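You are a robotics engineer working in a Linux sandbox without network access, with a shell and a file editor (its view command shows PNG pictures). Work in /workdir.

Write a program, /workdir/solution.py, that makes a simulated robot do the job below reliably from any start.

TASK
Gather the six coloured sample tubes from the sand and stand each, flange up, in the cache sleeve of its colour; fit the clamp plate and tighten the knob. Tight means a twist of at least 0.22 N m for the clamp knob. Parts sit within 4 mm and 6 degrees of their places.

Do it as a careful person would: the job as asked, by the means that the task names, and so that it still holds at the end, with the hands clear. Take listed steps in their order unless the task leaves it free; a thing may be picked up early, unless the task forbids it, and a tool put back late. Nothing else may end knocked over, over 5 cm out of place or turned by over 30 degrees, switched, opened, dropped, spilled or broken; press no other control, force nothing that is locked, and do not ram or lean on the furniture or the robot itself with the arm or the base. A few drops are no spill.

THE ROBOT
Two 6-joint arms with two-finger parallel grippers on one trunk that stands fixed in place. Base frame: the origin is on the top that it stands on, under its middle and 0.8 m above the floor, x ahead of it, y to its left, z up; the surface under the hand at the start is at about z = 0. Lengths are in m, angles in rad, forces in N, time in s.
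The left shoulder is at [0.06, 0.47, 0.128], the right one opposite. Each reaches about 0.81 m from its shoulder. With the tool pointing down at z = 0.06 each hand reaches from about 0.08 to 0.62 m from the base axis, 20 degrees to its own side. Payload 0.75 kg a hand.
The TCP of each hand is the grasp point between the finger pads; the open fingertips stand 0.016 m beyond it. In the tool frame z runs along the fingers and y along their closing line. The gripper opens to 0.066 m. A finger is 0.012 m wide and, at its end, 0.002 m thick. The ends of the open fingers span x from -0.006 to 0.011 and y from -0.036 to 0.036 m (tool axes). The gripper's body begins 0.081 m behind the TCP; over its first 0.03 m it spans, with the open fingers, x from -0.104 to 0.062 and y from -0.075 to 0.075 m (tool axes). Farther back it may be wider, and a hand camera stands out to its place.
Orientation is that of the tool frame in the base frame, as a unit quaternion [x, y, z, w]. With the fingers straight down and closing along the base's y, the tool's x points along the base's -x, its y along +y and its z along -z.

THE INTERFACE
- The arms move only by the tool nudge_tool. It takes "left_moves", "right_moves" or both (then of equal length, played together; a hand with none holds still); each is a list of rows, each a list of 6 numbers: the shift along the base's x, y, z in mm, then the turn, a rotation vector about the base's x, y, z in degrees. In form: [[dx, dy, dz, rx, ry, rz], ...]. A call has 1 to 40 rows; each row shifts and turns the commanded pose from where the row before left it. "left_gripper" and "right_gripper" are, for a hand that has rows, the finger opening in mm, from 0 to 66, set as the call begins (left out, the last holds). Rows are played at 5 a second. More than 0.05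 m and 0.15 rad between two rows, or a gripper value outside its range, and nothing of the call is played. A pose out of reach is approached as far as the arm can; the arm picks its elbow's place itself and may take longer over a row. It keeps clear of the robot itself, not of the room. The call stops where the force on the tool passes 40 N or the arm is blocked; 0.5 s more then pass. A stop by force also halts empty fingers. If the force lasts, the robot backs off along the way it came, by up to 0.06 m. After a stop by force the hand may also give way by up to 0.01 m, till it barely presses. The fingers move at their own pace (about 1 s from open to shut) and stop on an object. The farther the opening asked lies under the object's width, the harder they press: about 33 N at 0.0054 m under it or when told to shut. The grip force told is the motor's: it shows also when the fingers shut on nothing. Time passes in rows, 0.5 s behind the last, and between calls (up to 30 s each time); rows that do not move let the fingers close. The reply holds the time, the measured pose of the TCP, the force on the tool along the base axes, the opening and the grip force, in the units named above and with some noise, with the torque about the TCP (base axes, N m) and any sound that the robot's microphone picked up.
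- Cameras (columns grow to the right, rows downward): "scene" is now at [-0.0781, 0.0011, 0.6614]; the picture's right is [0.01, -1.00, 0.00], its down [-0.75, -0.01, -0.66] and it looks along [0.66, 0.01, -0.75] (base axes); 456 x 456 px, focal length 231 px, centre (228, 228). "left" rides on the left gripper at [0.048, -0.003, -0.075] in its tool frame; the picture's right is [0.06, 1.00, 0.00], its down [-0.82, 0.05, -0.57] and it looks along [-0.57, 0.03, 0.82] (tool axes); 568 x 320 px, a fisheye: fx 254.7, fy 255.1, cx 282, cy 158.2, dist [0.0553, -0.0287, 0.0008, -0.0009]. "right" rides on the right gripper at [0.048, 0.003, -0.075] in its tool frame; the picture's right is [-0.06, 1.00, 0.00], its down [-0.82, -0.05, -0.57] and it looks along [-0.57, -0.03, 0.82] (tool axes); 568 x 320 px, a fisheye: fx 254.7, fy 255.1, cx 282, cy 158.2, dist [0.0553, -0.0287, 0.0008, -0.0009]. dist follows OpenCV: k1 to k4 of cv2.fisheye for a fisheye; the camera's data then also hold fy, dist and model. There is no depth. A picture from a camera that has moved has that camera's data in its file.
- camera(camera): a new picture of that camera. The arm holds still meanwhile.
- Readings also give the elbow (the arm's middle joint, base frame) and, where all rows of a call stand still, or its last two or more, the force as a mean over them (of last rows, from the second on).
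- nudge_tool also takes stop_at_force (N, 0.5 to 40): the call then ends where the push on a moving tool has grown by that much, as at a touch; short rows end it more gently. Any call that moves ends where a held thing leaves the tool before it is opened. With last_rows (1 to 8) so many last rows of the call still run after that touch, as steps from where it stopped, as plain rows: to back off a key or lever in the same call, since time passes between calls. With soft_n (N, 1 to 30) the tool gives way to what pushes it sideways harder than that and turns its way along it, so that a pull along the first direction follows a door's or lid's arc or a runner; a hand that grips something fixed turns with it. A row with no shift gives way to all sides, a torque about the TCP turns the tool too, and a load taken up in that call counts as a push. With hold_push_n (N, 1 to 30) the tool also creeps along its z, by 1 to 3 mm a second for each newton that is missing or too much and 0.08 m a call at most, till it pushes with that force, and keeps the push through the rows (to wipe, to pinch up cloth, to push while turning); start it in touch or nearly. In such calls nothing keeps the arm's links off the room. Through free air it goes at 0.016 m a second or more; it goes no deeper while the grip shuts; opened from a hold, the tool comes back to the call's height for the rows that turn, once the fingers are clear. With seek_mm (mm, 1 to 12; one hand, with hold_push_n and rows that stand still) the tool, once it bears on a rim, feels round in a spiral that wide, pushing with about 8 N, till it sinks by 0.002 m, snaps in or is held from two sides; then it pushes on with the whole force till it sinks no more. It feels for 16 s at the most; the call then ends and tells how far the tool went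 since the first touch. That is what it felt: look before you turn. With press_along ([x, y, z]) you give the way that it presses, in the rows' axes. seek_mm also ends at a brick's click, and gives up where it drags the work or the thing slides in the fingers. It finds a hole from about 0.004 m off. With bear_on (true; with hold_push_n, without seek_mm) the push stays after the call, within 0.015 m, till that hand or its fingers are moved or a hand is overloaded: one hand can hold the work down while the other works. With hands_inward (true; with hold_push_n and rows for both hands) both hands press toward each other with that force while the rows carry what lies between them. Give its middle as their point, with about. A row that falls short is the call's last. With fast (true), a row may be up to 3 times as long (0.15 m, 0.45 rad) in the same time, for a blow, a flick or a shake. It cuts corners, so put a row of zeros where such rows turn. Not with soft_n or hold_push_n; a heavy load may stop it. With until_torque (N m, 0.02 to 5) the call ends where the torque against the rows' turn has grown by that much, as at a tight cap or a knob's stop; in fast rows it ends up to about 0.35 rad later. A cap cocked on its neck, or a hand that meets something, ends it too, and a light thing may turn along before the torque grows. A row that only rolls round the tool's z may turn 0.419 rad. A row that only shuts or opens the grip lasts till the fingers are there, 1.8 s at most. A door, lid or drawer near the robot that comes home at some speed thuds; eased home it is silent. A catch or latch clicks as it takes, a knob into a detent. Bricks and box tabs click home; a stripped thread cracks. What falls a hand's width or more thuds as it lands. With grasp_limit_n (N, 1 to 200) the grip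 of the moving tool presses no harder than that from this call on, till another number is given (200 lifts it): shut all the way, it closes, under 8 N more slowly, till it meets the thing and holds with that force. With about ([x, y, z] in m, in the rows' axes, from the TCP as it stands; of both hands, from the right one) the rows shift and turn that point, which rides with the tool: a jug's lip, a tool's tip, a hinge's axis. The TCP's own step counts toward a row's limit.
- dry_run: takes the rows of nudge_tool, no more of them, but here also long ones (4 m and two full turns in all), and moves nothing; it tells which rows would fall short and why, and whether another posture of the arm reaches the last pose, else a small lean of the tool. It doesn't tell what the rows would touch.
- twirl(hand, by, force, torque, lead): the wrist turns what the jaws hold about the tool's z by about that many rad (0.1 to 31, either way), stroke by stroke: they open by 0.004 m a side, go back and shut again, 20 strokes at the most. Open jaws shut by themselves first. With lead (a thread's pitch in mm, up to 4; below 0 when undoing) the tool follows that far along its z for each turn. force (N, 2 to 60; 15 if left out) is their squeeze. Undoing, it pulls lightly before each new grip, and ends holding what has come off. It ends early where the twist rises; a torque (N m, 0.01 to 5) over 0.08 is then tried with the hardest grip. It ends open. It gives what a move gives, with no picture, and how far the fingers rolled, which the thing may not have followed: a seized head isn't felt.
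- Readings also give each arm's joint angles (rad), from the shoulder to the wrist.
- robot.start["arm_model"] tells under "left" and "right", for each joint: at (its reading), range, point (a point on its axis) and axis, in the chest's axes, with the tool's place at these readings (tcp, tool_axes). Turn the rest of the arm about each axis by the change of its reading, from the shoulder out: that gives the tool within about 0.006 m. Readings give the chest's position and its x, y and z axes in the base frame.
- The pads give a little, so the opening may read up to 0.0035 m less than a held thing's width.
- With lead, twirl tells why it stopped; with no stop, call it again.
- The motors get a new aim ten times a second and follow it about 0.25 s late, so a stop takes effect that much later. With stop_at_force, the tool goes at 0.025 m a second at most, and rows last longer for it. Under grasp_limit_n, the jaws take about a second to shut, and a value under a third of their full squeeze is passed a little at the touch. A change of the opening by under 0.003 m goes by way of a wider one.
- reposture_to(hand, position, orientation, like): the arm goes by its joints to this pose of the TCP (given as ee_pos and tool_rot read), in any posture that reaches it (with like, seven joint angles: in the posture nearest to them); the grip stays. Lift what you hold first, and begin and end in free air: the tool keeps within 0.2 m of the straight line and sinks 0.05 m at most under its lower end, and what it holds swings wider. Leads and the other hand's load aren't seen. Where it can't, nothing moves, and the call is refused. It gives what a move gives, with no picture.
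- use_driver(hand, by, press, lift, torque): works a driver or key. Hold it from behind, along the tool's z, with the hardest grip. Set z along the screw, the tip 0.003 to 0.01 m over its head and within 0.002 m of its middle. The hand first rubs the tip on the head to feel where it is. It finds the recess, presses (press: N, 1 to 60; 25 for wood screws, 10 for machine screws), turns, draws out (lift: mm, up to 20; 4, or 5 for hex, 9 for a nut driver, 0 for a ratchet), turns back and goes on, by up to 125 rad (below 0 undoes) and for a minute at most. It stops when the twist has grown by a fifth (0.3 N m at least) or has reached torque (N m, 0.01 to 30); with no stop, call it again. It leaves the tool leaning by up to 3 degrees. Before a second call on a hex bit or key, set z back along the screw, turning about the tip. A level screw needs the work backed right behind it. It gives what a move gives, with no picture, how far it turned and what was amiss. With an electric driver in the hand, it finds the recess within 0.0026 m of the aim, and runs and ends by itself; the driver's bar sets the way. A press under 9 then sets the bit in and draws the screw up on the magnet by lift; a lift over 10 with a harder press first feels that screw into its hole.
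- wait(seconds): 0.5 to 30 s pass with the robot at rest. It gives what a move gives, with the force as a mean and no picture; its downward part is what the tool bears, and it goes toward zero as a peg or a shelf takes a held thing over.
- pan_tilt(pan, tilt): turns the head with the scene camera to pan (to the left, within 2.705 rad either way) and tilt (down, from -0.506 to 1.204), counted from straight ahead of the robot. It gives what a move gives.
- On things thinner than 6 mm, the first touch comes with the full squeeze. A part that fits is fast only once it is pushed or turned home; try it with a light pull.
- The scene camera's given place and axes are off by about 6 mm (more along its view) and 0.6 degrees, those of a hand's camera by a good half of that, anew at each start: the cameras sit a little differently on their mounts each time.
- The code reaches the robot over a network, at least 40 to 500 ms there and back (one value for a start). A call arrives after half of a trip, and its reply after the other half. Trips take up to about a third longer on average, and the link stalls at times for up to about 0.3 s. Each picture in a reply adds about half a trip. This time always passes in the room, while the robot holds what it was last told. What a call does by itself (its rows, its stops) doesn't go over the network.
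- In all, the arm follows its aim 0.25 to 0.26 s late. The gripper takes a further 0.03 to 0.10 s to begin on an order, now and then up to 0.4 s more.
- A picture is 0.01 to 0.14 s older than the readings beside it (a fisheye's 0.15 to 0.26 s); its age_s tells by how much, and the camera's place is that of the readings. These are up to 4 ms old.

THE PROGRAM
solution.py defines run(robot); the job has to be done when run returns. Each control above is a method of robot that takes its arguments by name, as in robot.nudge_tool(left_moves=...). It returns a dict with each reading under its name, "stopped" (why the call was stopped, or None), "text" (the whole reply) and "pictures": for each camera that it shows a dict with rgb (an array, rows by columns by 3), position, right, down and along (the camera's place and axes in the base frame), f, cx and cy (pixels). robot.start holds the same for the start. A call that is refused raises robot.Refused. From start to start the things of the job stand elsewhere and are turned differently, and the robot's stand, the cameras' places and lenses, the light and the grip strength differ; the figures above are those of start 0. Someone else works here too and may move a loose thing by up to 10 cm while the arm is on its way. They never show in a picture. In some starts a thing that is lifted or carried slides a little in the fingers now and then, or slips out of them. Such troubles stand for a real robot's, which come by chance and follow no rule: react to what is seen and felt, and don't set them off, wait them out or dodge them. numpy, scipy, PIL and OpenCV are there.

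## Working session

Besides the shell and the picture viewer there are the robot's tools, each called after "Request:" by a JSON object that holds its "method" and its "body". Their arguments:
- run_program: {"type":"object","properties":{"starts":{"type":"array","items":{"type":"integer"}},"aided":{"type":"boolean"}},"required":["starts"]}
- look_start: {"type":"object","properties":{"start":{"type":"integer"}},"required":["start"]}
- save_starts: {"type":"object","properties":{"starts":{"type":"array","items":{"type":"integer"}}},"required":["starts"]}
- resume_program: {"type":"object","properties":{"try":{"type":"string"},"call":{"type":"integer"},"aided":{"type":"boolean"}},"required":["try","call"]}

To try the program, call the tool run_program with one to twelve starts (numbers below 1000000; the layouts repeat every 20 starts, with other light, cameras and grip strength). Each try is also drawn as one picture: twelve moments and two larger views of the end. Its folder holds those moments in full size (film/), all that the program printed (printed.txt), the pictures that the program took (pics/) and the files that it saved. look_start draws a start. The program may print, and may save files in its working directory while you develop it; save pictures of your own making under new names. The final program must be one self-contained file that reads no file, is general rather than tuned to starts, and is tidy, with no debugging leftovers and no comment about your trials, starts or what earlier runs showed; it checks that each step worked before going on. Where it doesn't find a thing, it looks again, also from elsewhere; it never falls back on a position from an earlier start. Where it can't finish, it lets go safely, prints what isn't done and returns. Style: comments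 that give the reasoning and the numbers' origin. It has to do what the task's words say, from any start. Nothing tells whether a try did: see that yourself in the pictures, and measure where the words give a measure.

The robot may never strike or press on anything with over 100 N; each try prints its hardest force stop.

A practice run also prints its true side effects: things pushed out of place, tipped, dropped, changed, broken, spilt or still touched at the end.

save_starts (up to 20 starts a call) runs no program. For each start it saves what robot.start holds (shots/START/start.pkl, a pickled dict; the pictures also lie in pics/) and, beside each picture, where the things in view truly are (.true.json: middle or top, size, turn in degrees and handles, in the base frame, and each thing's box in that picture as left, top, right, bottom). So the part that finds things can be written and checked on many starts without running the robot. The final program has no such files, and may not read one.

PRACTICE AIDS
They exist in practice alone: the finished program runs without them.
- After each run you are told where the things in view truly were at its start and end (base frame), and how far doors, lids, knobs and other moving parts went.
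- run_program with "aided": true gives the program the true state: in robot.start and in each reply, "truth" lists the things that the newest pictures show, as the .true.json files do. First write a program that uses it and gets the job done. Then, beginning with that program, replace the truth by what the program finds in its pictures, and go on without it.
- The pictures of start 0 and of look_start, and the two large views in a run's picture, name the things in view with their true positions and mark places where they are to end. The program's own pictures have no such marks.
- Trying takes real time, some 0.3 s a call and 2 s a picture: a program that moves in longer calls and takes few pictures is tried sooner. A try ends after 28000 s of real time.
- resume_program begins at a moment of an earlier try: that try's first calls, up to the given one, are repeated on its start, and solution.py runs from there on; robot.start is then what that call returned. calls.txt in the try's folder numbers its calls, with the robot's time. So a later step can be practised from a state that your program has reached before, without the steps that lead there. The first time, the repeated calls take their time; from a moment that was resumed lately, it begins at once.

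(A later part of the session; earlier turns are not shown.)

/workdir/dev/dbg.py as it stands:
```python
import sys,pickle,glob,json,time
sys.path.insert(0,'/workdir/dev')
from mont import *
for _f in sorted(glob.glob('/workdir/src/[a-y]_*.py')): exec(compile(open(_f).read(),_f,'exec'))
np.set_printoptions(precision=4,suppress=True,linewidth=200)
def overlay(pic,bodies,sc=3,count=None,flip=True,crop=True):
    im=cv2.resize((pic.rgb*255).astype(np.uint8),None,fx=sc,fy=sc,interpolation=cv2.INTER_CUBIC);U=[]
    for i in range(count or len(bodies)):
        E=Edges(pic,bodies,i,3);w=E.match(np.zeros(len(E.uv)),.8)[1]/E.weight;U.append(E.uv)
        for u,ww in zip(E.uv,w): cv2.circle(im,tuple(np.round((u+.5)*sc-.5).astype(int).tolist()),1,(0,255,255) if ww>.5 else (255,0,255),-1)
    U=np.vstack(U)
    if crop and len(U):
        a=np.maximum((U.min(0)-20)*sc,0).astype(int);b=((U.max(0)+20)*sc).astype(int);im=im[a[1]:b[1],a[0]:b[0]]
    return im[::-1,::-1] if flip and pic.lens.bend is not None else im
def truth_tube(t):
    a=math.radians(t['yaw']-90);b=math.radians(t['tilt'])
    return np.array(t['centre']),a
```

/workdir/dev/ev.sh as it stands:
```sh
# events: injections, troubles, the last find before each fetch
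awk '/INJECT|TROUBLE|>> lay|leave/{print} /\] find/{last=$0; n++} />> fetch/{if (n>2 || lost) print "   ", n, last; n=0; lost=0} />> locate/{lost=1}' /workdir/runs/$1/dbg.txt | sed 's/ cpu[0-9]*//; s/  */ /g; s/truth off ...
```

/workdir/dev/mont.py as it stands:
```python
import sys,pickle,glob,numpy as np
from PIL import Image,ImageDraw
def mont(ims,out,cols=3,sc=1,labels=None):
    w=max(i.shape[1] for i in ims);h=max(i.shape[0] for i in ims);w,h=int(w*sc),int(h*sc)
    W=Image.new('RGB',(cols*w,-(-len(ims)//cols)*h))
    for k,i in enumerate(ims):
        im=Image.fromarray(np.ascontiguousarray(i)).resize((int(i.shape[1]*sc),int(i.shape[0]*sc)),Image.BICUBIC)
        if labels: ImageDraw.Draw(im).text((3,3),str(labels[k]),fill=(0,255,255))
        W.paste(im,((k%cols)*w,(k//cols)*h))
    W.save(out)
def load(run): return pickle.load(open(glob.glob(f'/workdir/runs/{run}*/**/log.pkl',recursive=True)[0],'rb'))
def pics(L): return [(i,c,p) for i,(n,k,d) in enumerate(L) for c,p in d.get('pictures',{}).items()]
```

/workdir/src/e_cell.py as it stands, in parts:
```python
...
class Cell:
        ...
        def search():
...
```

Request:
{"method": "run_program", "body": {"starts": [34,35,40,41,42,43,44,46,47,49], "aided": true}}

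```text
start 34: the program ran to its end; ended at 1831 s after 674 calls; force stops 0; side effects: none; picture: runs/027_start34/film.png
truly, at the start (base frame, m): red sample tube middle [0.262, -0.089, 0.016], turned 0.0 degrees; yellow sample tube middle [0.464, -0.38, 0.016], turned 72.0 degrees; green sample tube middle [0.28, 0.134, 0.016], turned -168.0 degrees; blue sample tube middle [0.419, -0.265, 0.016], turned 84.0 degrees; orange sample tube middle [0.369, -0.129, 0.016], turned 36.0 degrees; purple sample tube middle [0.456, 0.27, 0.016], turned -66.0 degrees; clamp plate middle [0.459, 0.132, 0.054], turned -90.0 degrees; clamp knob middle [0.377, 0.052, 0.042], turned -90.0 degrees; crust crumb middle [0.338, 0.107, 0.004], turned -90.0 degrees; crust crumb middle [0.353, 0.16, 0.004], turned -29.0 degrees; crust crumb middle [0.304, -0.129, 0.004], turned 0.0 degrees; crust crumb middle [0.316, 0.093, 0.004], turned -83.0 degrees; crust crumb middle [0.309, 0.182, 0.004], turned 4.0 degrees; crust crumb middle [0.307, -0.085, 0.004], turned -38.0 degrees; crust crumb middle [0.389, 0.112, 0.003], turned 42.0 degrees; crust crumb middle [0.251, 0.147, 0.004], turned -1.0 degrees
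truly, at the end (base frame, m): red sample tube middle [0.4, -0.035, 0.127], turned 73.0 degrees; yellow sample tube middle [0.488, -0.088, 0.127], turned 176.0 degrees; green sample tube middle [0.519, -0.037, 0.127], turned 10.0 degrees; blue sample tube middle [0.49, 0.015, 0.127], turned 4.0 degrees; orange sample tube middle [0.429, -0.088, 0.128], turned 175.0 degrees; purple sample tube middle [0.43, 0.015, 0.127], turned -9.0 degrees; clamp plate middle [0.459, -0.036, 0.235], turned -140.0 degrees; clamp knob middle [0.459, -0.036, 0.257], turned 157.0 degrees; near front castor brake middle [0.346, 0.436, 0.115], turned to -0.0 degrees (shut 0.0, open 22.0); near front castor fork middle [0.399, 0.475, 0.117], turned to 0.0 degrees (shut 0.0, open 360.0); tube cap middle [0.284, -0.598, 0.195], turned -80.0 degrees; near front castor wheel middle [0.374, 0.456, 0.06], turned to -0.0 degrees (shut 0.0, open 360.0); speckled stone middle [0.329, 0.381, 0.017], turned -60.0 degrees; crust crumb middle [0.255, -0.241, 0.004], turned -71.0 degrees; crust crumb middle [0.304, -0.253, 0.003], turned 88.0 degrees; crust crumb middle [0.314, -0.238, 0.003], turned 82.0 degrees
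truly, parts that move: near front castor brake turns from 0 (shut) to 22 (open) degrees: -0 at the start, -0 to -0 on the way, -0 at the end; near front castor fork turns from 0 (shut) to 360 (open) degrees: 0 at the start, 0 to 0 on the way, 0 at the end; near front castor wheel turns from 0 (shut) to 360 (open) degrees: -0 at the start, -0 to -0 on the way, -0 at the end
Done: the tubes stand in their sleeves, the plate is on, the knob took about 0.31 N m.

start 35: the program ran to its end; ended at 1679 s after 534 calls; force stops 0; side effects: none; picture: runs/027_start35/film.png
truly, at the start (base frame, m): red sample tube middle [0.262, -0.089, 0.016], turned 0.0 degrees; yellow sample tube middle [0.464, -0.38, 0.016], turned 72.0 degrees; green sample tube middle [0.28, 0.134, 0.016], turned -168.0 degrees; blue sample tube middle [0.419, -0.265, 0.016], turned 84.0 degrees; orange sample tube middle [0.369, -0.129, 0.016], turned 36.0 degrees; purple sample tube middle [0.456, 0.27, 0.016], turned -66.0 degrees; clamp plate middle [0.459, 0.132, 0.054], turned -90.0 degrees; clamp knob middle [0.377, 0.052, 0.042], turned -90.0 degrees; crust crumb middle [0.304, -0.129, 0.004], turned 0.0 degrees; crust crumb middle [0.307, -0.085, 0.004], turned -38.0 degrees; crust crumb middle [0.338, 0.107, 0.004], turned -90.0 degrees; crust crumb middle [0.353, 0.16, 0.004], turned -29.0 degrees; crust crumb middle [0.309, 0.182, 0.004], turned 4.0 degrees; crust crumb middle [0.316, 0.093, 0.004], turned -83.0 degrees; crust crumb middle [0.251, 0.147, 0.004], turned -1.0 degrees; crust crumb middle [0.255, 0.102, 0.003], turned -69.0 degrees
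truly, at the end (base frame, m): red sample tube middle [0.4, -0.035, 0.127], turned 90.0 degrees; yellow sample tube middle [0.488, -0.091, 0.127], turned -157.0 degrees; green sample tube middle [0.519, -0.041, 0.127], turned 8.0 degrees; blue sample tube middle [0.491, 0.012, 0.127], turned -15.0 degrees; orange sample tube middle [0.427, -0.089, 0.128], turned 173.0 degrees; purple sample tube middle [0.431, 0.014, 0.127], turned -13.0 degrees; clamp plate middle [0.459, -0.039, 0.235], turned -153.0 degrees; clamp knob middle [0.459, -0.038, 0.257], turned 76.0 degrees; near front castor brake middle [0.346, 0.436, 0.115], turned to -0.0 degrees (shut 0.0, open 22.0); near front castor fork middle [0.399, 0.475, 0.117], turned to 0.0 degrees (shut 0.0, open 360.0); tube cap middle [0.284, -0.598, 0.195], turned -80.0 degrees; pebble middle [0.267, 0.343, 0.004], turned -64.0 degrees; near front castor wheel middle [0.374, 0.456, 0.06], turned to -0.0 degrees (shut 0.0, open 360.0); pebble middle [0.289, 0.357, 0.008], turned -62.0 degrees; pebble middle [0.27, 0.377, 0.006], turned -56.0 degrees; speckled stone middle [0.329, 0.381, 0.017], turned -60.0 degrees
truly, parts that move: near front castor brake turns from 0 (shut) to 22 (open) degrees: -0 at the start, -0 to -0 on the way, -0 at the end; near front castor fork turns from 0 (shut) to 360 (open) degrees: 0 at the start, 0 to 0 on the way, 0 at the end; near front castor wheel turns from 0 (shut) to 360 (open) degrees: -0 at the start, -0 to -0 on the way, -0 at the end
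Done: the tubes stand in their sleeves, the plate is on, the knob took about 0.30 N m.

start 40: the program ran to its end; ended at 1942 s after 635 calls; force stops 0; side effects: crumb was pushed out of place; crumb was pushed out of place; crumb was pushed out of place; pebble was pushed out of place; picture: runs/027_start40/film.png
truly, at the start (base frame, m): red sample tube middle [0.262, -0.039, 0.016], turned 0.0 degrees; yellow sample tube middle [0.464, -0.33, 0.016], turned 72.0 degrees; green sample tube middle [0.28, 0.184, 0.016], turned -168.0 degrees; blue sample tube middle [0.419, -0.215, 0.016], turned 84.0 degrees; orange sample tube middle [0.369, -0.079, 0.016], turned 36.0 degrees; purple sample tube middle [0.456, 0.32, 0.016], turned -66.0 degrees; clamp plate middle [0.459, 0.182, 0.054], turned -90.0 degrees; clamp knob middle [0.377, 0.102, 0.042], turned -90.0 degrees; crust crumb middle [0.304, -0.079, 0.004], turned 0.0 degrees; crust crumb middle [0.334, -0.152, 0.004], turned 28.0 degrees; crust crumb middle [0.251, 0.197, 0.004], turned -1.0 degrees; crust crumb middle [0.309, 0.232, 0.004], turned 4.0 degrees; crust crumb middle [0.316, 0.143, 0.004], turned -83.0 degrees; crust crumb middle [0.338, 0.157, 0.004], turned -90.0 degrees; crust crumb middle [0.255, 0.152, 0.003], turned -69.0 degrees; crust crumb middle [0.353, 0.21, 0.004], turned -29.0 degrees
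truly, at the end (base frame, m): red sample tube middle [0.396, 0.011, 0.127], turned 88.0 degrees; yellow sample tube middle [0.482, -0.05, 0.127], turned -169.0 degrees; green sample tube middle [0.515, -0.001, 0.127], turned -7.0 degrees; blue sample tube middle [0.49, 0.053, 0.127], turned -15.0 degrees; orange sample tube middle [0.421, -0.044, 0.127], turned 156.0 degrees; purple sample tube middle [0.43, 0.059, 0.128], turned -2.0 degrees; clamp plate middle [0.456, 0.005, 0.235], turned 75.0 degrees; clamp knob middle [0.456, 0.005, 0.257], turned 174.0 degrees; tube cap middle [0.284, -0.548, 0.195], turned -80.0 degrees; near front castor brake middle [0.346, 0.486, 0.115], turned to -0.0 degrees (shut 0.0, open 22.0); pebble middle [0.267, 0.393, 0.004], turned -64.0 degrees; near front castor fork middle [0.399, 0.525, 0.117], turned to 0.0 degrees (shut 0.0, open 360.0); tube cap middle [0.284, -0.614, 0.195], turned -105.0 degrees; pebble middle [0.289, 0.407, 0.008], turned -62.0 degrees; pebble middle [0.27, 0.427, 0.006], turned -56.0 degrees; speckled stone middle [0.329, 0.431, 0.017], turned -60.0 degrees
truly, parts that move: near front castor brake turns from 0 (shut) to 22 (open) degrees: -0 at the start, -0 to -0 on the way, -0 at the end; near front castor fork turns from 0 (shut) to 360 (open) degrees: 0 at the start, 0 to 0 on the way, 0 at the end; near front castor wheel turns from 0 (shut) to 360 (open) degrees: -0 at the start, -0 to -0 on the way, -0 at the end
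Looking again: the left arm did not get there: stopped in row 30 (left hand): the held thing left the tool; the commanded pose is now the measured one.
Done: the tubes stand in their sleeves, the plate is on, the knob took about 0.26 N m.

start 41: the program ran to its end; ended at 1575 s after 507 calls; force stops 0; side effects: none; picture: runs/027_start41/film.png
truly, at the start (base frame, m): red sample tube middle [0.212, -0.089, 0.016], turned 0.0 degrees; yellow sample tube middle [0.414, -0.38, 0.016], turned 72.0 degrees; green sample tube middle [0.23, 0.134, 0.016], turned -168.0 degrees; blue sample tube middle [0.369, -0.265, 0.016], turned 84.0 degrees; orange sample tube middle [0.319, -0.129, 0.016], turned 36.0 degrees; purple sample tube middle [0.406, 0.27, 0.016], turned -66.0 degrees; clamp plate middle [0.409, 0.132, 0.054], turned -90.0 degrees; clamp knob middle [0.327, 0.052, 0.042], turned -90.0 degrees; sample cache middle [0.4, 0.021, 0.134], turned -90.0 degrees; crust crumb middle [0.303, 0.16, 0.004], turned -29.0 degrees; crust crumb middle [0.339, 0.112, 0.003], turned 42.0 degrees; crust crumb middle [0.288, 0.107, 0.004], turned -90.0 degrees; crust crumb middle [0.266, 0.093, 0.004], turned -83.0 degrees; crust crumb middle [0.259, 0.182, 0.004], turned 4.0 degrees; crust crumb middle [0.311, -0.194, 0.003], turned -60.0 degrees; crust crumb middle [0.254, -0.129, 0.004], turned 0.0 degrees
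truly, at the end (base frame, m): red sample tube middle [0.35, -0.034, 0.127], turned 82.0 degrees; yellow sample tube middle [0.44, -0.087, 0.127], turned -137.0 degrees; green sample tube middle [0.47, -0.037, 0.127], turned 9.0 degrees; blue sample tube middle [0.441, 0.016, 0.127], turned -28.0 degrees; orange sample tube middle [0.381, -0.087, 0.128], turned 180.0 degrees; purple sample tube middle [0.381, 0.016, 0.127], turned -36.0 degrees; clamp plate middle [0.412, -0.036, 0.235], turned -127.0 degrees; clamp knob middle [0.411, -0.035, 0.257], turned -140.0 degrees; near front castor brake middle [0.296, 0.436, 0.115], turned to -0.0 degrees (shut 0.0, open 22.0); near front castor fork middle [0.349, 0.475, 0.117], turned to 0.0 degrees (shut 0.0, open 360.0); near front castor wheel middle [0.324, 0.456, 0.06], turned to -0.0 degrees (shut 0.0, open 360.0); tube cap middle [0.234, -0.598, 0.195], turned -80.0 degrees; speckled stone middle [0.279, 0.381, 0.017], turned -60.0 degrees; crust crumb middle [0.254, -0.253, 0.003], turned 88.0 degrees; crust crumb middle [0.264, -0.238, 0.003], turned 82.0 degrees; pebble middle [0.356, 0.397, 0.011], turned -53.0 degrees
truly, parts that move: near front castor brake turns from 0 (shut) to 22 (open) degrees: -0 at the start, -0 to -0 on the way, -0 at the end; near front castor fork turns from 0 (shut) to 360 (open) degrees: 0 at the start, 0 to 0 on the way, 0 at the end; near front castor wheel turns from 0 (shut) to 360 (open) degrees: -0 at the start, -0 to -0 on the way, -0 at the end
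Done: the tubes stand in their sleeves, the plate is on, the knob took about 0.27 N m.

start 42: the program ran to its end; ended at 1820 s after 546 calls; force stops 0; side effects: crumb was pushed out of place; pebble was pushed out of place; crumb was pushed out of place; picture: runs/027_start42/film.png
truly, at the start (base frame, m): red sample tube middle [0.262, -0.089, 0.016], turned 0.0 degrees; yellow sample tube middle [0.464, -0.38, 0.016], turned 72.0 degrees; green sample tube middle [0.28, 0.134, 0.016], turned -168.0 degrees; blue sample tube middle [0.419, -0.265, 0.016], turned 84.0 degrees; orange sample tube middle [0.369, -0.129, 0.016], turned 36.0 degrees; purple sample tube middle [0.456, 0.27, 0.016], turned -66.0 degrees; clamp plate middle [0.459, 0.132, 0.054], turned -90.0 degrees; clamp knob middle [0.377, 0.052, 0.042], turned -90.0 degrees; crust crumb middle [0.304, -0.129, 0.004], turned 0.0 degrees; crust crumb middle [0.309, 0.182, 0.004], turned 4.0 degrees; crust crumb middle [0.334, -0.202, 0.004], turned 28.0 degrees; crust crumb middle [0.353, 0.16, 0.004], turned -29.0 degrees; crust crumb middle [0.322, 0.22, 0.003], turned 74.0 degrees; crust crumb middle [0.361, -0.194, 0.003], turned -60.0 degrees; crust crumb middle [0.251, 0.147, 0.004], turned -1.0 degrees; crust crumb middle [0.307, -0.085, 0.004], turned -38.0 degrees
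truly, at the end (base frame, m): red sample tube middle [0.401, -0.035, 0.127], turned 68.0 degrees; yellow sample tube middle [0.49, -0.089, 0.128], turned -170.0 degrees; green sample tube middle [0.52, -0.038, 0.127], turned 9.0 degrees; blue sample tube middle [0.491, 0.014, 0.127], turned -53.0 degrees; orange sample tube middle [0.43, -0.088, 0.127], turned 169.0 degrees; purple sample tube middle [0.431, 0.015, 0.127], turned -20.0 degrees; clamp plate middle [0.46, -0.037, 0.235], turned -41.0 degrees; clamp knob middle [0.46, -0.037, 0.257], turned 161.0 degrees; near front castor brake middle [0.346, 0.436, 0.115], turned to -0.0 degrees (shut 0.0, open 22.0); near front castor fork middle [0.399, 0.475, 0.117], turned to 0.0 degrees (shut 0.0, open 360.0); tube cap middle [0.284, -0.598, 0.195], turned -80.0 degrees; pebble middle [0.267, 0.343, 0.004], turned -64.0 degrees; pebble middle [0.289, 0.357, 0.008], turned -62.0 degrees; near front castor wheel middle [0.374, 0.456, 0.06], turned to -0.0 degrees (shut 0.0, open 360.0); pebble middle [0.27, 0.377, 0.006], turned -56.0 degrees; speckled stone middle [0.329, 0.381, 0.017], turned -60.0 degrees
truly, parts that move: near front castor brake turns from 0 (shut) to 22 (open) degrees: -0 at the start, -0 to -0 on the way, -0 at the end; near front castor fork turns from 0 (shut) to 360 (open) degrees: 0 at the start, 0 to 0 on the way, 0 at the end; near front castor wheel turns from 0 (shut) to 360 (open) degrees: -0 at the start, -0 to -0 on the way, -0 at the end
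Looking again: the purple slipped out of the fingers.
Looking again: the blue slipped out of the fingers.
Done: the tubes stand in their sleeves, the plate is on, the knob took about 0.27 N m.

start 43: the program ran to its end; ended at 2065 s after 723 calls; force stops 0; side effects: none; picture: runs/027_start43/film.png
truly, at the start (base frame, m): red sample tube middle [0.262, -0.039, 0.016], turned 0.0 degrees; yellow sample tube middle [0.464, -0.33, 0.016], turned 72.0 degrees; green sample tube middle [0.28, 0.184, 0.016], turned -168.0 degrees; blue sample tube middle [0.419, -0.215, 0.016], turned 84.0 degrees; orange sample tube middle [0.369, -0.079, 0.016], turned 36.0 degrees; purple sample tube middle [0.456, 0.32, 0.016], turned -66.0 degrees; clamp plate middle [0.459, 0.182, 0.054], turned -90.0 degrees; clamp knob middle [0.377, 0.102, 0.042], turned -90.0 degrees; crust crumb middle [0.304, -0.079, 0.004], turned 0.0 degrees; crust crumb middle [0.316, 0.143, 0.004], turned -83.0 degrees; crust crumb middle [0.338, 0.157, 0.004], turned -90.0 degrees; crust crumb middle [0.307, -0.035, 0.004], turned -38.0 degrees; crust crumb middle [0.309, 0.232, 0.004], turned 4.0 degrees; crust crumb middle [0.251, 0.197, 0.004], turned -1.0 degrees; crust crumb middle [0.353, 0.21, 0.004], turned -29.0 degrees; crust crumb middle [0.334, -0.152, 0.004], turned 28.0 degrees
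truly, at the end (base frame, m): red sample tube middle [0.391, 0.006, 0.127], turned 78.0 degrees; yellow sample tube middle [0.469, -0.064, 0.127], turned 131.0 degrees; blue sample tube middle [0.489, 0.038, 0.127], turned -14.0 degrees; orange sample tube middle [0.41, -0.05, 0.128], turned 76.0 degrees; purple sample tube middle [0.431, 0.05, 0.127], turned -34.0 degrees; clamp plate middle [0.449, -0.006, 0.235], turned -153.0 degrees; clamp knob middle [0.449, -0.006, 0.257], turned 170.0 degrees; tube cap middle [0.284, -0.548, 0.195], turned -80.0 degrees; near front castor brake middle [0.346, 0.486, 0.115], turned to -0.0 degrees (shut 0.0, open 22.0); near front castor fork middle [0.399, 0.525, 0.117], turned to 0.0 degrees (shut 0.0, open 360.0); pebble middle [0.267, 0.393, 0.004], turned -64.0 degrees; tube cap middle [0.284, -0.614, 0.195], turned -105.0 degrees; pebble middle [0.289, 0.407, 0.008], turned -62.0 degrees; pebble middle [0.27, 0.427, 0.006], turned -56.0 degrees; speckled stone middle [0.329, 0.431, 0.017], turned -60.0 degrees; sample tube middle [0.284, -0.548, 0.103], turned -80.0 degrees
truly, parts that move: near front castor brake turns from 0 (shut) to 22 (open) degrees: -0 at the start, -0 to -0 on the way, -0 at the end; near front castor fork turns from 0 (shut) to 360 (open) degrees: 0 at the start, 0 to 0 on the way, 0 at the end; near front castor wheel turns from 0 (shut) to 360 (open) degrees: -0 at the start, -0 to -0 on the way, -0 at the end
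Done: the tubes stand in their sleeves, the plate is on, the knob took about 0.25 N m.

start 44: the program ran to its end; ended at 1606 s after 490 calls; force stops 0; side effects: none; picture: runs/027_start44/film.png
truly, at the start (base frame, m): red sample tube middle [0.212, -0.089, 0.016], turned 0.0 degrees; yellow sample tube middle [0.414, -0.38, 0.016], turned 72.0 degrees; green sample tube middle [0.23, 0.134, 0.016], turned -168.0 degrees; blue sample tube middle [0.369, -0.265, 0.016], turned 84.0 degrees; orange sample tube middle [0.319, -0.129, 0.016], turned 36.0 degrees; purple sample tube middle [0.406, 0.27, 0.016], turned -66.0 degrees; clamp plate middle [0.409, 0.132, 0.054], turned -90.0 degrees; clamp knob middle [0.327, 0.052, 0.042], turned -90.0 degrees; sample cache middle [0.4, 0.021, 0.134], turned -90.0 degrees; crust crumb middle [0.339, 0.112, 0.003], turned 42.0 degrees; crust crumb middle [0.288, 0.107, 0.004], turned -90.0 degrees; crust crumb middle [0.303, 0.16, 0.004], turned -29.0 degrees; crust crumb middle [0.311, -0.194, 0.003], turned -60.0 degrees; crust crumb middle [0.254, -0.129, 0.004], turned 0.0 degrees; crust crumb middle [0.266, 0.093, 0.004], turned -83.0 degrees; crust crumb middle [0.327, -0.21, 0.003], turned 70.0 degrees
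truly, at the end (base frame, m): red sample tube middle [0.35, -0.035, 0.127], turned 79.0 degrees; yellow sample tube middle [0.44, -0.088, 0.127], turned -170.0 degrees; green sample tube middle [0.469, -0.037, 0.127], turned -3.0 degrees; orange sample tube middle [0.379, -0.087, 0.128], turned -179.0 degrees; purple sample tube middle [0.38, 0.015, 0.127], turned -36.0 degrees; clamp plate middle [0.41, -0.037, 0.235], turned -126.0 degrees; clamp knob middle [0.41, -0.036, 0.257], turned -149.0 degrees; near front castor brake middle [0.296, 0.436, 0.115], turned to -0.0 degrees (shut 0.0, open 22.0); near front castor fork middle [0.349, 0.475, 0.117], turned to 0.0 degrees (shut 0.0, open 360.0); near front castor wheel middle [0.324, 0.456, 0.06], turned to -0.0 degrees (shut 0.0, open 360.0); tube cap middle [0.234, -0.598, 0.195], turned -80.0 degrees; speckled stone middle [0.279, 0.381, 0.017], turned -60.0 degrees; pebble middle [0.239, 0.357, 0.008], turned -62.0 degrees; pebble middle [0.217, 0.343, 0.004], turned -64.0 degrees; pebble middle [0.22, 0.377, 0.006], turned -56.0 degrees; gravel stone middle [0.219, 0.425, 0.007], turned -7.0 degrees
truly, parts that move: near front castor brake turns from 0 (shut) to 22 (open) degrees: -0 at the start, -0 to -0 on the way, -0 at the end; near front castor fork turns from 0 (shut) to 360 (open) degrees: 0 at the start, 0 to 0 on the way, 0 at the end; near front castor wheel turns from 0 (shut) to 360 (open) degrees: -0 at the start, -0 to -0 on the way, -0 at the end
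Done: the tubes stand in their sleeves, the plate is on, the knob took about 0.33 N m.

start 46: the program ran to its end; ended at 1702 s after 566 calls; force stops 0; side effects: none; picture: runs/027_start46/film.png
truly, at the start (base frame, m): red sample tube middle [0.262, -0.039, 0.016], turned 0.0 degrees; yellow sample tube middle [0.464, -0.33, 0.016], turned 72.0 degrees; green sample tube middle [0.28, 0.184, 0.016], turned -168.0 degrees; blue sample tube middle [0.419, -0.215, 0.016], turned 84.0 degrees; orange sample tube middle [0.369, -0.079, 0.016], turned 36.0 degrees; purple sample tube middle [0.456, 0.32, 0.016], turned -66.0 degrees; clamp plate middle [0.459, 0.182, 0.054], turned -90.0 degrees; clamp knob middle [0.377, 0.102, 0.042], turned -90.0 degrees; crust crumb middle [0.353, 0.211, 0.004], turned -29.0 degrees; crust crumb middle [0.309, 0.233, 0.004], turned 4.0 degrees; crust crumb middle [0.322, 0.27, 0.003], turned 74.0 degrees; crust crumb middle [0.338, 0.157, 0.004], turned -90.0 degrees; crust crumb middle [0.316, 0.312, 0.004], turned -1.0 degrees; crust crumb middle [0.389, 0.163, 0.003], turned 42.0 degrees; crust crumb middle [0.315, 0.325, 0.004], turned -28.0 degrees; crust crumb middle [0.316, 0.143, 0.004], turned -83.0 degrees
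truly, at the end (base frame, m): red sample tube middle [0.401, 0.016, 0.127], turned 87.0 degrees; yellow sample tube middle [0.491, -0.037, 0.128], turned 177.0 degrees; green sample tube middle [0.52, 0.014, 0.127], turned 0.0 degrees; blue sample tube middle [0.491, 0.066, 0.127], turned -20.0 degrees; orange sample tube middle [0.43, -0.037, 0.127], turned 173.0 degrees; purple sample tube middle [0.43, 0.067, 0.127], turned -20.0 degrees; clamp plate middle [0.461, 0.015, 0.235], turned -105.0 degrees; clamp knob middle [0.461, 0.015, 0.257], turned -170.0 degrees; tube cap middle [0.284, -0.548, 0.195], turned -80.0 degrees; near front castor brake middle [0.346, 0.486, 0.115], turned to -0.0 degrees (shut 0.0, open 22.0); near front castor fork middle [0.399, 0.525, 0.117], turned to 0.0 degrees (shut 0.0, open 360.0); tube cap middle [0.284, -0.614, 0.195], turned -105.0 degrees; pebble middle [0.267, 0.393, 0.004], turned -64.0 degrees; pebble middle [0.289, 0.408, 0.008], turned -62.0 degrees; pebble middle [0.27, 0.427, 0.006], turned -56.0 degrees; speckled stone middle [0.329, 0.431, 0.017], turned -60.0 degrees
truly, parts that move: near front castor brake turns from 0 (shut) to 22 (open) degrees: -0 at the start, -0 to -0 on the way, -0 at the end; near front castor fork turns from 0 (shut) to 360 (open) degrees: 0 at the start, 0 to 0 on the way, 0 at the end; near front castor wheel turns from 0 (shut) to 360 (open) degrees: -0 at the start, -0 to -0 on the way, -0 at the end
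Done: the tubes stand in their sleeves, the plate is on, the knob took about 0.42 N m.

start 47: the program ran to its end; ended at 1830 s after 617 calls; force stops 0; side effects: none; picture: runs/027_start47/film.png
truly, at the start (base frame, m): red sample tube middle [0.212, -0.089, 0.016], turned 0.0 degrees; yellow sample tube middle [0.414, -0.38, 0.016], turned 72.0 degrees; green sample tube middle [0.23, 0.134, 0.016], turned -168.0 degrees; blue sample tube middle [0.369, -0.265, 0.016], turned 84.0 degrees; orange sample tube middle [0.319, -0.129, 0.016], turned 36.0 degrees; purple sample tube middle [0.406, 0.27, 0.016], turned -66.0 degrees; clamp plate middle [0.409, 0.132, 0.054], turned -90.0 degrees; clamp knob middle [0.327, 0.052, 0.042], turned -90.0 degrees; crust crumb middle [0.303, 0.16, 0.004], turned -29.0 degrees; sample cache middle [0.4, 0.021, 0.134], turned -90.0 degrees; crust crumb middle [0.339, 0.112, 0.003], turned 42.0 degrees; crust crumb middle [0.288, 0.107, 0.004], turned -90.0 degrees; crust crumb middle [0.259, 0.182, 0.004], turned 4.0 degrees; crust crumb middle [0.254, -0.129, 0.004], turned 0.0 degrees; crust crumb middle [0.266, 0.093, 0.004], turned -83.0 degrees; crust crumb middle [0.327, -0.21, 0.003], turned 70.0 degrees
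truly, at the end (base frame, m): red sample tube middle [0.35, -0.035, 0.127], turned 74.0 degrees; yellow sample tube middle [0.438, -0.09, 0.128], turned 171.0 degrees; green sample tube middle [0.469, -0.039, 0.127], turned -14.0 degrees; blue sample tube middle [0.44, 0.013, 0.127], turned -30.0 degrees; orange sample tube middle [0.379, -0.087, 0.127], turned 174.0 degrees; purple sample tube middle [0.381, 0.015, 0.127], turned -22.0 degrees; clamp plate middle [0.41, -0.038, 0.235], turned -95.0 degrees; clamp knob middle [0.41, -0.037, 0.257], turned -152.0 degrees; near front castor brake middle [0.296, 0.436, 0.115], turned to -0.0 degrees (shut 0.0, open 22.0); near front castor fork middle [0.349, 0.475, 0.117], turned to 0.0 degrees (shut 0.0, open 360.0); near front castor wheel middle [0.324, 0.456, 0.06], turned to -0.0 degrees (shut 0.0, open 360.0); speckled stone middle [0.279, 0.381, 0.017], turned -60.0 degrees; tube cap middle [0.234, -0.598, 0.195], turned -80.0 degrees; pebble middle [0.239, 0.357, 0.008], turned -62.0 degrees; pebble middle [0.217, 0.343, 0.004], turned -64.0 degrees; pebble middle [0.22, 0.377, 0.006], turned -56.0 degrees
truly, parts that move: near front castor brake turns from 0 (shut) to 22 (open) degrees: -0 at the start, -0 to -0 on the way, -0 at the end; near front castor fork turns from 0 (shut) to 360 (open) degrees: 0 at the start, 0 to 0 on the way, 0 at the end; near front castor wheel turns from 0 (shut) to 360 (open) degrees: -0 at the start, -0 to -0 on the way, -0 at the end
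Done: the tubes stand in their sleeves, the plate is on, the knob took about 0.30 N m.

start 49: the program ran to its end; ended at 5027 s after 1057 calls; force stops 0; side effects: cache yellow on the floor; picture: runs/027_start49/film.png
truly, at the start (base frame, m): red sample tube middle [0.212, -0.089, 0.016], turned 0.0 degrees; yellow sample tube middle [0.414, -0.38, 0.016], turned 72.0 degrees; green sample tube middle [0.23, 0.134, 0.016], turned -168.0 degrees; blue sample tube middle [0.369, -0.265, 0.016], turned 84.0 degrees; orange sample tube middle [0.319, -0.129, 0.016], turned 36.0 degrees; purple sample tube middle [0.406, 0.27, 0.016], turned -66.0 degrees; clamp plate middle [0.409, 0.132, 0.054], turned -90.0 degrees; clamp knob middle [0.327, 0.052, 0.042], turned -90.0 degrees; crust crumb middle [0.303, 0.16, 0.004], turned -29.0 degrees; crust crumb middle [0.339, 0.112, 0.003], turned 42.0 degrees; crust crumb middle [0.288, 0.107, 0.004], turned -90.0 degrees; crust crumb middle [0.259, 0.182, 0.004], turned 4.0 degrees; crust crumb middle [0.266, 0.093, 0.004], turned -83.0 degrees; crust crumb middle [0.272, 0.22, 0.003], turned 74.0 degrees; crust crumb middle [0.303, 0.233, 0.002], turned 10.0 degrees; sample cache middle [0.4, 0.021, 0.134], turned -90.0 degrees
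truly, at the end (base frame, m): red sample tube middle [0.349, -0.034, 0.128], turned 80.0 degrees; green sample tube middle [0.469, -0.035, 0.128], turned 1.0 degrees; blue sample tube middle [0.369, -0.265, 0.016], turned 84.0 degrees; orange sample tube middle [0.38, -0.088, 0.128], turned 169.0 degrees; purple sample tube middle [0.379, 0.016, 0.128], turned -23.0 degrees; clamp plate middle [0.409, 0.132, 0.054], turned -90.0 degrees; clamp knob middle [0.327, 0.052, 0.042], turned -90.0 degrees; near front castor brake middle [0.296, 0.436, 0.115], turned to -0.0 degrees (shut 0.0, open 22.0); near front castor fork middle [0.349, 0.475, 0.117], turned to 0.0 degrees (shut 0.0, open 360.0); near front castor wheel middle [0.324, 0.456, 0.06], turned to -0.0 degrees (shut 0.0, open 360.0); speckled stone middle [0.279, 0.381, 0.017], turned -60.0 degrees; tube cap middle [0.234, -0.598, 0.195], turned -80.0 degrees; pebble middle [0.239, 0.357, 0.008], turned -62.0 degrees; pebble middle [0.26, 0.359, 0.006], turned -55.0 degrees; crust crumb middle [0.266, 0.319, 0.004], turned -15.0 degrees; crust crumb middle [0.26, 0.31, 0.003], turned -7.0 degrees
truly, parts that move: near front castor brake turns from 0 (shut) to 22 (open) degrees: -0 at the start, -0 to -0 on the way, -0 at the end; near front castor fork turns from 0 (shut) to 360 (open) degrees: 0 at the start, 0 to 0 on the way, 0 at the end; near front castor wheel turns from 0 (shut) to 360 (open) degrees: -0 at the start, -0 to -0 on the way, -0 at the end
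Looking again: the red slipped out of the fingers.
Looking again: the right arm did not get there: stopped in row 19 (right hand): the held thing left the tool; the commanded pose is now the measured one.
Looking again: the yellow was not found.
Looking again: the yellow was not found.
Looking again: the yellow was not found.
Looking again: the yellow was not found.
Looking again: the yellow was not found.
Looking again: the yellow was not found.
Looking again: the yellow was not found.
Looking again: the yellow was not found.
Looking again: the yellow was not found.
Looking again: the yellow was not found.
Looking again: the yellow was not found.
Looking again: the yellow was not found.
Looking again: the yellow was not found.
Looking again: the yellow was not found.
Looking again: the yellow was not found.
Looking again: the yellow was not found.
Looking again: the yellow was not found.
Looking again: the yellow was not found.
Looking again: the yellow was not found.
Not done: the blue tube is not in its place; the yellow tube is not in its place; the plate is not in its place; the knob is not in its place; the knob is not tight.
```

```bash
cd /workdir; for d in $(ls -d runs/027*); do echo == $d; grep TROUBLE $d/dbg.txt | cut -c1-120; grep -E "\] stroke " $d/dbg.txt | wc -l; grep -E "\] stroke " $d/dbg.txt | tail -3 | sed 's/cpu[0-9]*//; s/  */ /g; s/, /,/g' | cut -c1-330; done
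```

```text
== runs/027_start34
23
[619 1683s ] stroke right 95 -5 True median 0.03 strain [-0.08 -0.01] brace [-0.5 0.5 13.5] plate [459. -36. 235.] tilt 0 yaw -140.0 [10,15,11,13,14,9,-8,-3,13,-6,-10,-8,-2,-1,-3,-1,14,10,-14,2] knob [459. -36. 257.] tilt 0 yaw -79.0
[643 1746s ] stroke right 95 -5 True median 0.03 strain [0. 0.13] brace [-1.7 1.5 12.9] plate [459. -36. 235.] tilt 0 yaw -140.0 [-12,-13,16,-9,5,-8,-13,-5,-6,-5,0,-3,-10,13,16,17,11,8,26,20] knob [459. -36. 257.] tilt 0 yaw -171.0
[667 1808s ] stroke right 95 -5 True median 0.05 strain [0.24 0.23] brace [ 0.7 1.1 12.7] plate [459. -36. 235.] tilt 0 yaw -140.0 [29,18,31,25,43,17,10,7,51,17,32,-1,24,35,53,41,26,13,38,20] knob [459. -36. 257.] tilt 0 yaw 157.0
== runs/027_start35
25
[492 1570s ] stroke right 100 -5 True median 0.07 strain [0.12 0.15] brace [ 2.4 -1.7 11.4] plate [459. -39. 235.] tilt 0 yaw -153.0 [30,18,33,26,20,9,27,27,-4,38,15,14,-6,55,0,33,27,22,-8,36,32] knob [459. -38. 257.] tilt 0 yaw 82.0
[519 1641s ] stroke right 100 -5 True median 0.08 strain [0.15 0.23] brace [ 1.4 -1.4 10.7] plate [459. -39. 235.] tilt 0 yaw -153.0 [32,48,41,39,24,-5,24,29,22,0,-28,21,-18,30,48,32,38,24,11,30,52] knob [459. -38. 257.] tilt 0 yaw 76.0
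[527 1656s ] stroke right 100 -5 True median 0.08 strain [0.26 0.26] brace [ 1.4 -0.1 10.9] plate [459. -39. 235.] tilt 0 yaw -153.0 [39,38] knob [459. -38. 257.] tilt 0 yaw 76.0
== runs/027_start40
[229 835s cpu279] TROUBLE the left arm did not get there: stopped in row 30 (left hand): the held thing left the tool; t
34
[601 1855s ] stroke right 90 15 True median 0.07 strain [0.2 0.25] brace [ 1.9 -2.4 10.6] plate [457. 8. 235.] tilt 0 yaw 77.0 [35,18,26,24,51,39,28,25,27,18,38,18,34,31,38] knob [457. 8. 257.] tilt 0 yaw 178.0
[621 1909s ] stroke right 90 15 True median 0.08 strain [0.24 0.21] brace [ 1.6 -2. 12.3] plate [456. 5. 235.] tilt 0 yaw 75.0 [-10,11,3,31,24,40,35,14,31,42,32,43,15,23,33] knob [456. 5. 257.] tilt 0 yaw 174.0
[628 1921s ] stroke right 90 15 True median 0.08 strain [0.23 0.24] brace [ 1.3 -1.1 11.5] plate [456. 5. 235.] tilt 0 yaw 75.0 [45] knob [456. 5. 257.] tilt 0 yaw 174.0
== runs/027_start41
18
[441 1401s ] stroke right 115 -10 False median 0.03 strain [ 0.01 -0. ] brace [-2.9 3.1 13.8] plate [411. -36. 235.] tilt 0 yaw -127.0 [10,-10,7,-2] knob [410. -36. 258.] tilt 0 yaw 60.0
[471 1478s ] stroke right 115 -10 True median 0.06 strain [-0.01 -0.01] brace [-1.9 2.6 13.7] plate [411. -36. 235.] tilt 0 yaw -127.0 [8,16,14,17,18,18,13,17,-18,8,-9,4,-11,11,10,-3,6,10,2,10,8,5,8,-5,9] knob [411. -36. 257.] tilt 0 yaw -62.0
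[500 1554s ] stroke right 115 -10 True median 0.08 strain [0.23 0.24] brace [-1.5 2.2 12.8] plate [412. -36. 235.] tilt 0 yaw -127.0 [19,21,23,16,17,24,-9,22,24,-10,-17,-10,0,6,-10,10,33,40,41,29,32,28,22,41,34] knob [411. -35. 257.] tilt 0 yaw -140.0
== runs/027_start42
[127 464s cpu146] TROUBLE the purple slipped out of the fingers
[189 675s cpu217] TROUBLE the blue slipped out of the fingers
22
[503 1702s ] stroke right 100 -5 True median 0.05 strain [-0.05 0.04] brace [-0.9 1.6 12.3] plate [460. -36. 235.] tilt 0 yaw -40.0 [13,19,15,11,6,16,5,15,6,-2,6,-4,4,10,7,-19,9,9,13,9,6] knob [460. -36. 257.] tilt 0 yaw -98.0
[528 1771s ] stroke right 100 -5 True median 0.05 strain [-0.04 0.22] brace [-0.9 0.5 12.5] plate [460. -36. 235.] tilt 0 yaw -40.0 [-1,15,10,5,-1,7,20,8,18,-11,14,-14,1,-4,5,18,17,20,34,36,29] knob [460. -36. 257.] tilt 0 yaw 164.0
[539 1798s ] stroke right 100 -5 True median 0.06 strain [0.23 0.25] brace [ 0.2 1. 10.8] plate [460. -37. 235.] tilt 0 yaw -41.0 [9,38,29,39,43,15,28] knob [460. -37. 257.] tilt 0 yaw 161.0
== runs/027_start43
37
[673 1937s ] stroke right 90 10 True median 0.11 strain [0.15 0.16] brace [ 1.2 -2.7 10.4] plate [451. -2. 235.] tilt 0 yaw -150.0 [35,11,15,18,28,49,12,10,46,21,39,45,6,31,18,33] knob [451. -2. 257.] tilt 0 yaw 176.0
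[695 1992s ] stroke right 90 10 True median 0.12 strain [0.07 0.22] brace [ 1.1 -1.3 11. ] plate [450. -4. 235.] tilt 0 yaw -151.0 [32,29,29,16,80,4,-12,41,39,14,13,32,24,24,41,47] knob [450. -4. 257.] tilt 0 yaw 173.0
[716 2045s ] stroke right 90 10 True median 0.13 strain [0.12 0.21] brace [ 0.6 -2.4 10.4] plate [449. -6. 235.] tilt 0 yaw -153.0 [32,27,15,14,2,21,43,14,29,24,17,41,44,42,37,4] knob [449. -6. 257.] tilt 0 yaw 170.0
== runs/027_start44
18
[442 1481s ] stroke right 115 -15 True median 0.09 strain [-0.01 0.02] brace [-1.4 2.8 12.4] plate [410. -37. 235.] tilt 0 yaw -126.0 [15,18,16,13,15,16,17,14,22,9,-4,2,-9,13,12,-2,17,11,12,-11,10,8,18,19,4,4] knob [410. -36. 257.] tilt 0 yaw -29.0
[472 1562s ] stroke right 115 -15 True median 0.09 strain [0.03 0.27] brace [-0.8 1.1 12.6] plate [410. -37. 235.] tilt 0 yaw -126.0 [6,8,17,-3,11,14,17,7,4,10,0,12,-11,18,9,1,14,-3,12,18,19,20,29,48,43,40] knob [410. -36. 257.] tilt 0 yaw -146.0
[483 1585s ] stroke right 115 -15 True median 0.1 strain [0.26 0.29] brace [-0.8 1.5 13.2] plate [410. -37. 235.] tilt 0 yaw -126.0 [42,44,28,48,34] knob [410. -36. 257.] tilt 0 yaw -149.0
== runs/027_start46
28
[525 1592s ] stroke right 90 10 True median 0.04 strain [0.01 0.03] brace [-1. 1.2 14.1] plate [461. 15. 235.] tilt 0 yaw -105.0 [12,6,14,5,9,2,12,9,7,10,-15,7,13,-11,14,10] knob [461. 15. 257.] tilt 0 yaw -63.0
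[547 1648s ] stroke right 90 10 True median 0.04 strain [0.05 0.14] brace [-1.1 1.1 12.7] plate [461. 15. 235.] tilt 0 yaw -105.0 [3,11,1,0,20,13,7,3,8,3,24,29,16,19,10,18] knob [461. 15. 257.] tilt 0 yaw -145.0
[559 1678s ] stroke right 90 10 True median 0.05 strain [0.14 0.42] brace [-1.3 0.8 13.6] plate [461. 15. 235.] tilt 0 yaw -105.0 [24,19,24,18,51,27,55,85] knob [461. 15. 257.] tilt 0 yaw -170.0
== runs/027_start47
18
[569 1702s ] stroke right 115 -15 True median 0.06 strain [-0.03 0.08] brace [ 0. 1. 12.2] plate [410. -38. 235.] tilt 0 yaw -94.0 [13,11,20,13,8,8,13,10,-1,2,9,-6,-10,-12,-5,-11,4,-3,-2,3,14,19,13,12,13,12] knob [410. -37. 257.] tilt 0 yaw -28.0
[599 1784s ] stroke right 115 -15 True median 0.08 strain [0.03 0.28] brace [-0.4 -0.1 12.6] plate [410. -38. 235.] tilt 0 yaw -95.0 [-4,-4,5,10,25,16,-8,-2,5,-8,-8,-3,10,16,17,3,10,6,21,9,9,22,17,35,47,54] knob [410. -37. 257.] tilt 0 yaw -148.0
[610 1808s ] stroke right 115 -15 True median 0.08 strain [0.27 0.29] brace [-0.7 1.1 11.7] plate [410. -38. 235.] tilt 0 yaw -95.0 [14,34,39,44,52] knob [410. -37. 257.] tilt 0 yaw -152.0
== runs/027_start49
[62 256s cpu111] TROUBLE the red slipped out of the fingers
[185 695s cpu244] TROUBLE the right arm did not get there: stopped in row 19 (right hand): the held thing left the tool;
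[230 912s cpu353] TROUBLE the yellow was not found
[276 1130s cpu447] TROUBLE the yellow was not found
[322 1350s cpu542] TROUBLE the yellow was not found
[368 1578s cpu646] TROUBLE the yellow was not found
[414 1793s cpu740] TROUBLE the yellow was not found
[460 2032s cpu849] TROUBLE the yellow was not found
[505 2249s cpu946] TROUBLE the yellow was not found
[551 2461s cpu1044] TROUBLE the yellow was not found
[596 2684s cpu1146] TROUBLE the yellow was not found
[643 2892s cpu1225] TROUBLE the yellow was not found
[687 3116s cpu1320] TROUBLE the yellow was not found
[733 3349s cpu1428] TROUBLE the yellow was not found
[779 3577s cpu1522] TROUBLE the yellow was not found
[825 3813s cpu1629] TROUBLE the yellow was not found
[870 4051s cpu1742] TROUBLE the yellow was not found
[917 4279s cpu1834] TROUBLE the yellow was not found
[964 4547s cpu1953] TROUBLE the yellow was not found
[1010 4770s cpu2058] TROUBLE the yellow was not found
[1055 5013s cpu2172] TROUBLE the yellow was not found
0
```

```bash
cd /workdir/dev && cat > t13.py <<'EOF'
exec(open('/workdir/dev/dbg.py').read())
import re
ALL={}
for d in sorted(glob.glob(f'/workdir/runs/{sys.argv[1]}*')):
    L=pickle.load(open(d+'/log.pkl','rb'));S=[];cur=[];gf=0
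    on=False
    for l in open(d+'/dbg.txt'):
        n=int(l[1:].split()[0]) if l[0]=='[' and l[1].isdigit() else None
        if '>> tighten' in l: on=True
        if not on or n is None: continue
        if ' jaws right 0.0' in l: cur=[];w0=L[n-1][2]['right_grip_width'];gf=L[n-1][2]['right_grip_force']
        m=re.search(r'follow right .* mm \[(.*?)\] w (\S+)',l)
        if m and float(m[2])<45:
            r=L[n-1][2];t={x['name']:x for x in r['truth']}
            cur.append((r['right_torque'][2],float(m[2])-w0*1000,np.linalg.norm(np.array(m[1].split(),float)[:2]),t['clamp knob']['yaw']-t['clamp plate']['yaw'] if 'clamp knob' in t and 'clamp plate' in t else np.nan))
        if '] stroke ' in l: S.append(np.array(cur))
    ALL[d]=S
    if not S: continue
    print('==',d,'grip',gf,'width dev in coarse strokes',max(np.abs(s[:,1]).max() for s in S if len(s)<6 and s is not S[-1]).round(1))
    C=[s for i,s in enumerate(S) if len(s)>5 or i==len(S)-1]
    first=next((i for i,s in enumerate(C) if len(s)>3 and ((-np.diff(s[:,3])+180)%360-180)[-3:].mean()<3),len(C)-1)
    print('   free careful: width dev',[np.abs(s[:,1]).max().round(1) for s in C[:first]],'err',[s[:,2].max().round(1) for s in C[:first]])
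    for s in C[max(first-1,0):first+2]:
        f=lambda v:' '.join(f'{x:3.0f}' for x in v)
        print('   M  ',f(s[:,0]*100));print('   w  ',f(s[:,1]*10));print('   dy     ',f((-np.diff(s[:,3])+180)%360-180))
pickle.dump(ALL,open('strokes.pkl','wb'))
EOF
python t13.py 027 | sed 's/np.float64//g'
```

```text
Traceback (most recent call last):
  File "/workdir/dev/t13.py", line 15, in <module>
    cur.append((r['right_torque'][2],float(m[2])-w0*1000,np.linalg.norm(np.array(m[1].split(),float)[:2]),t['clamp knob']['yaw']-t['clamp plate']['yaw'] if 'clamp knob' in t and 'clamp plate' in t else np.nan))
                                                 ^^
NameError: name 'w0' is not defined
```

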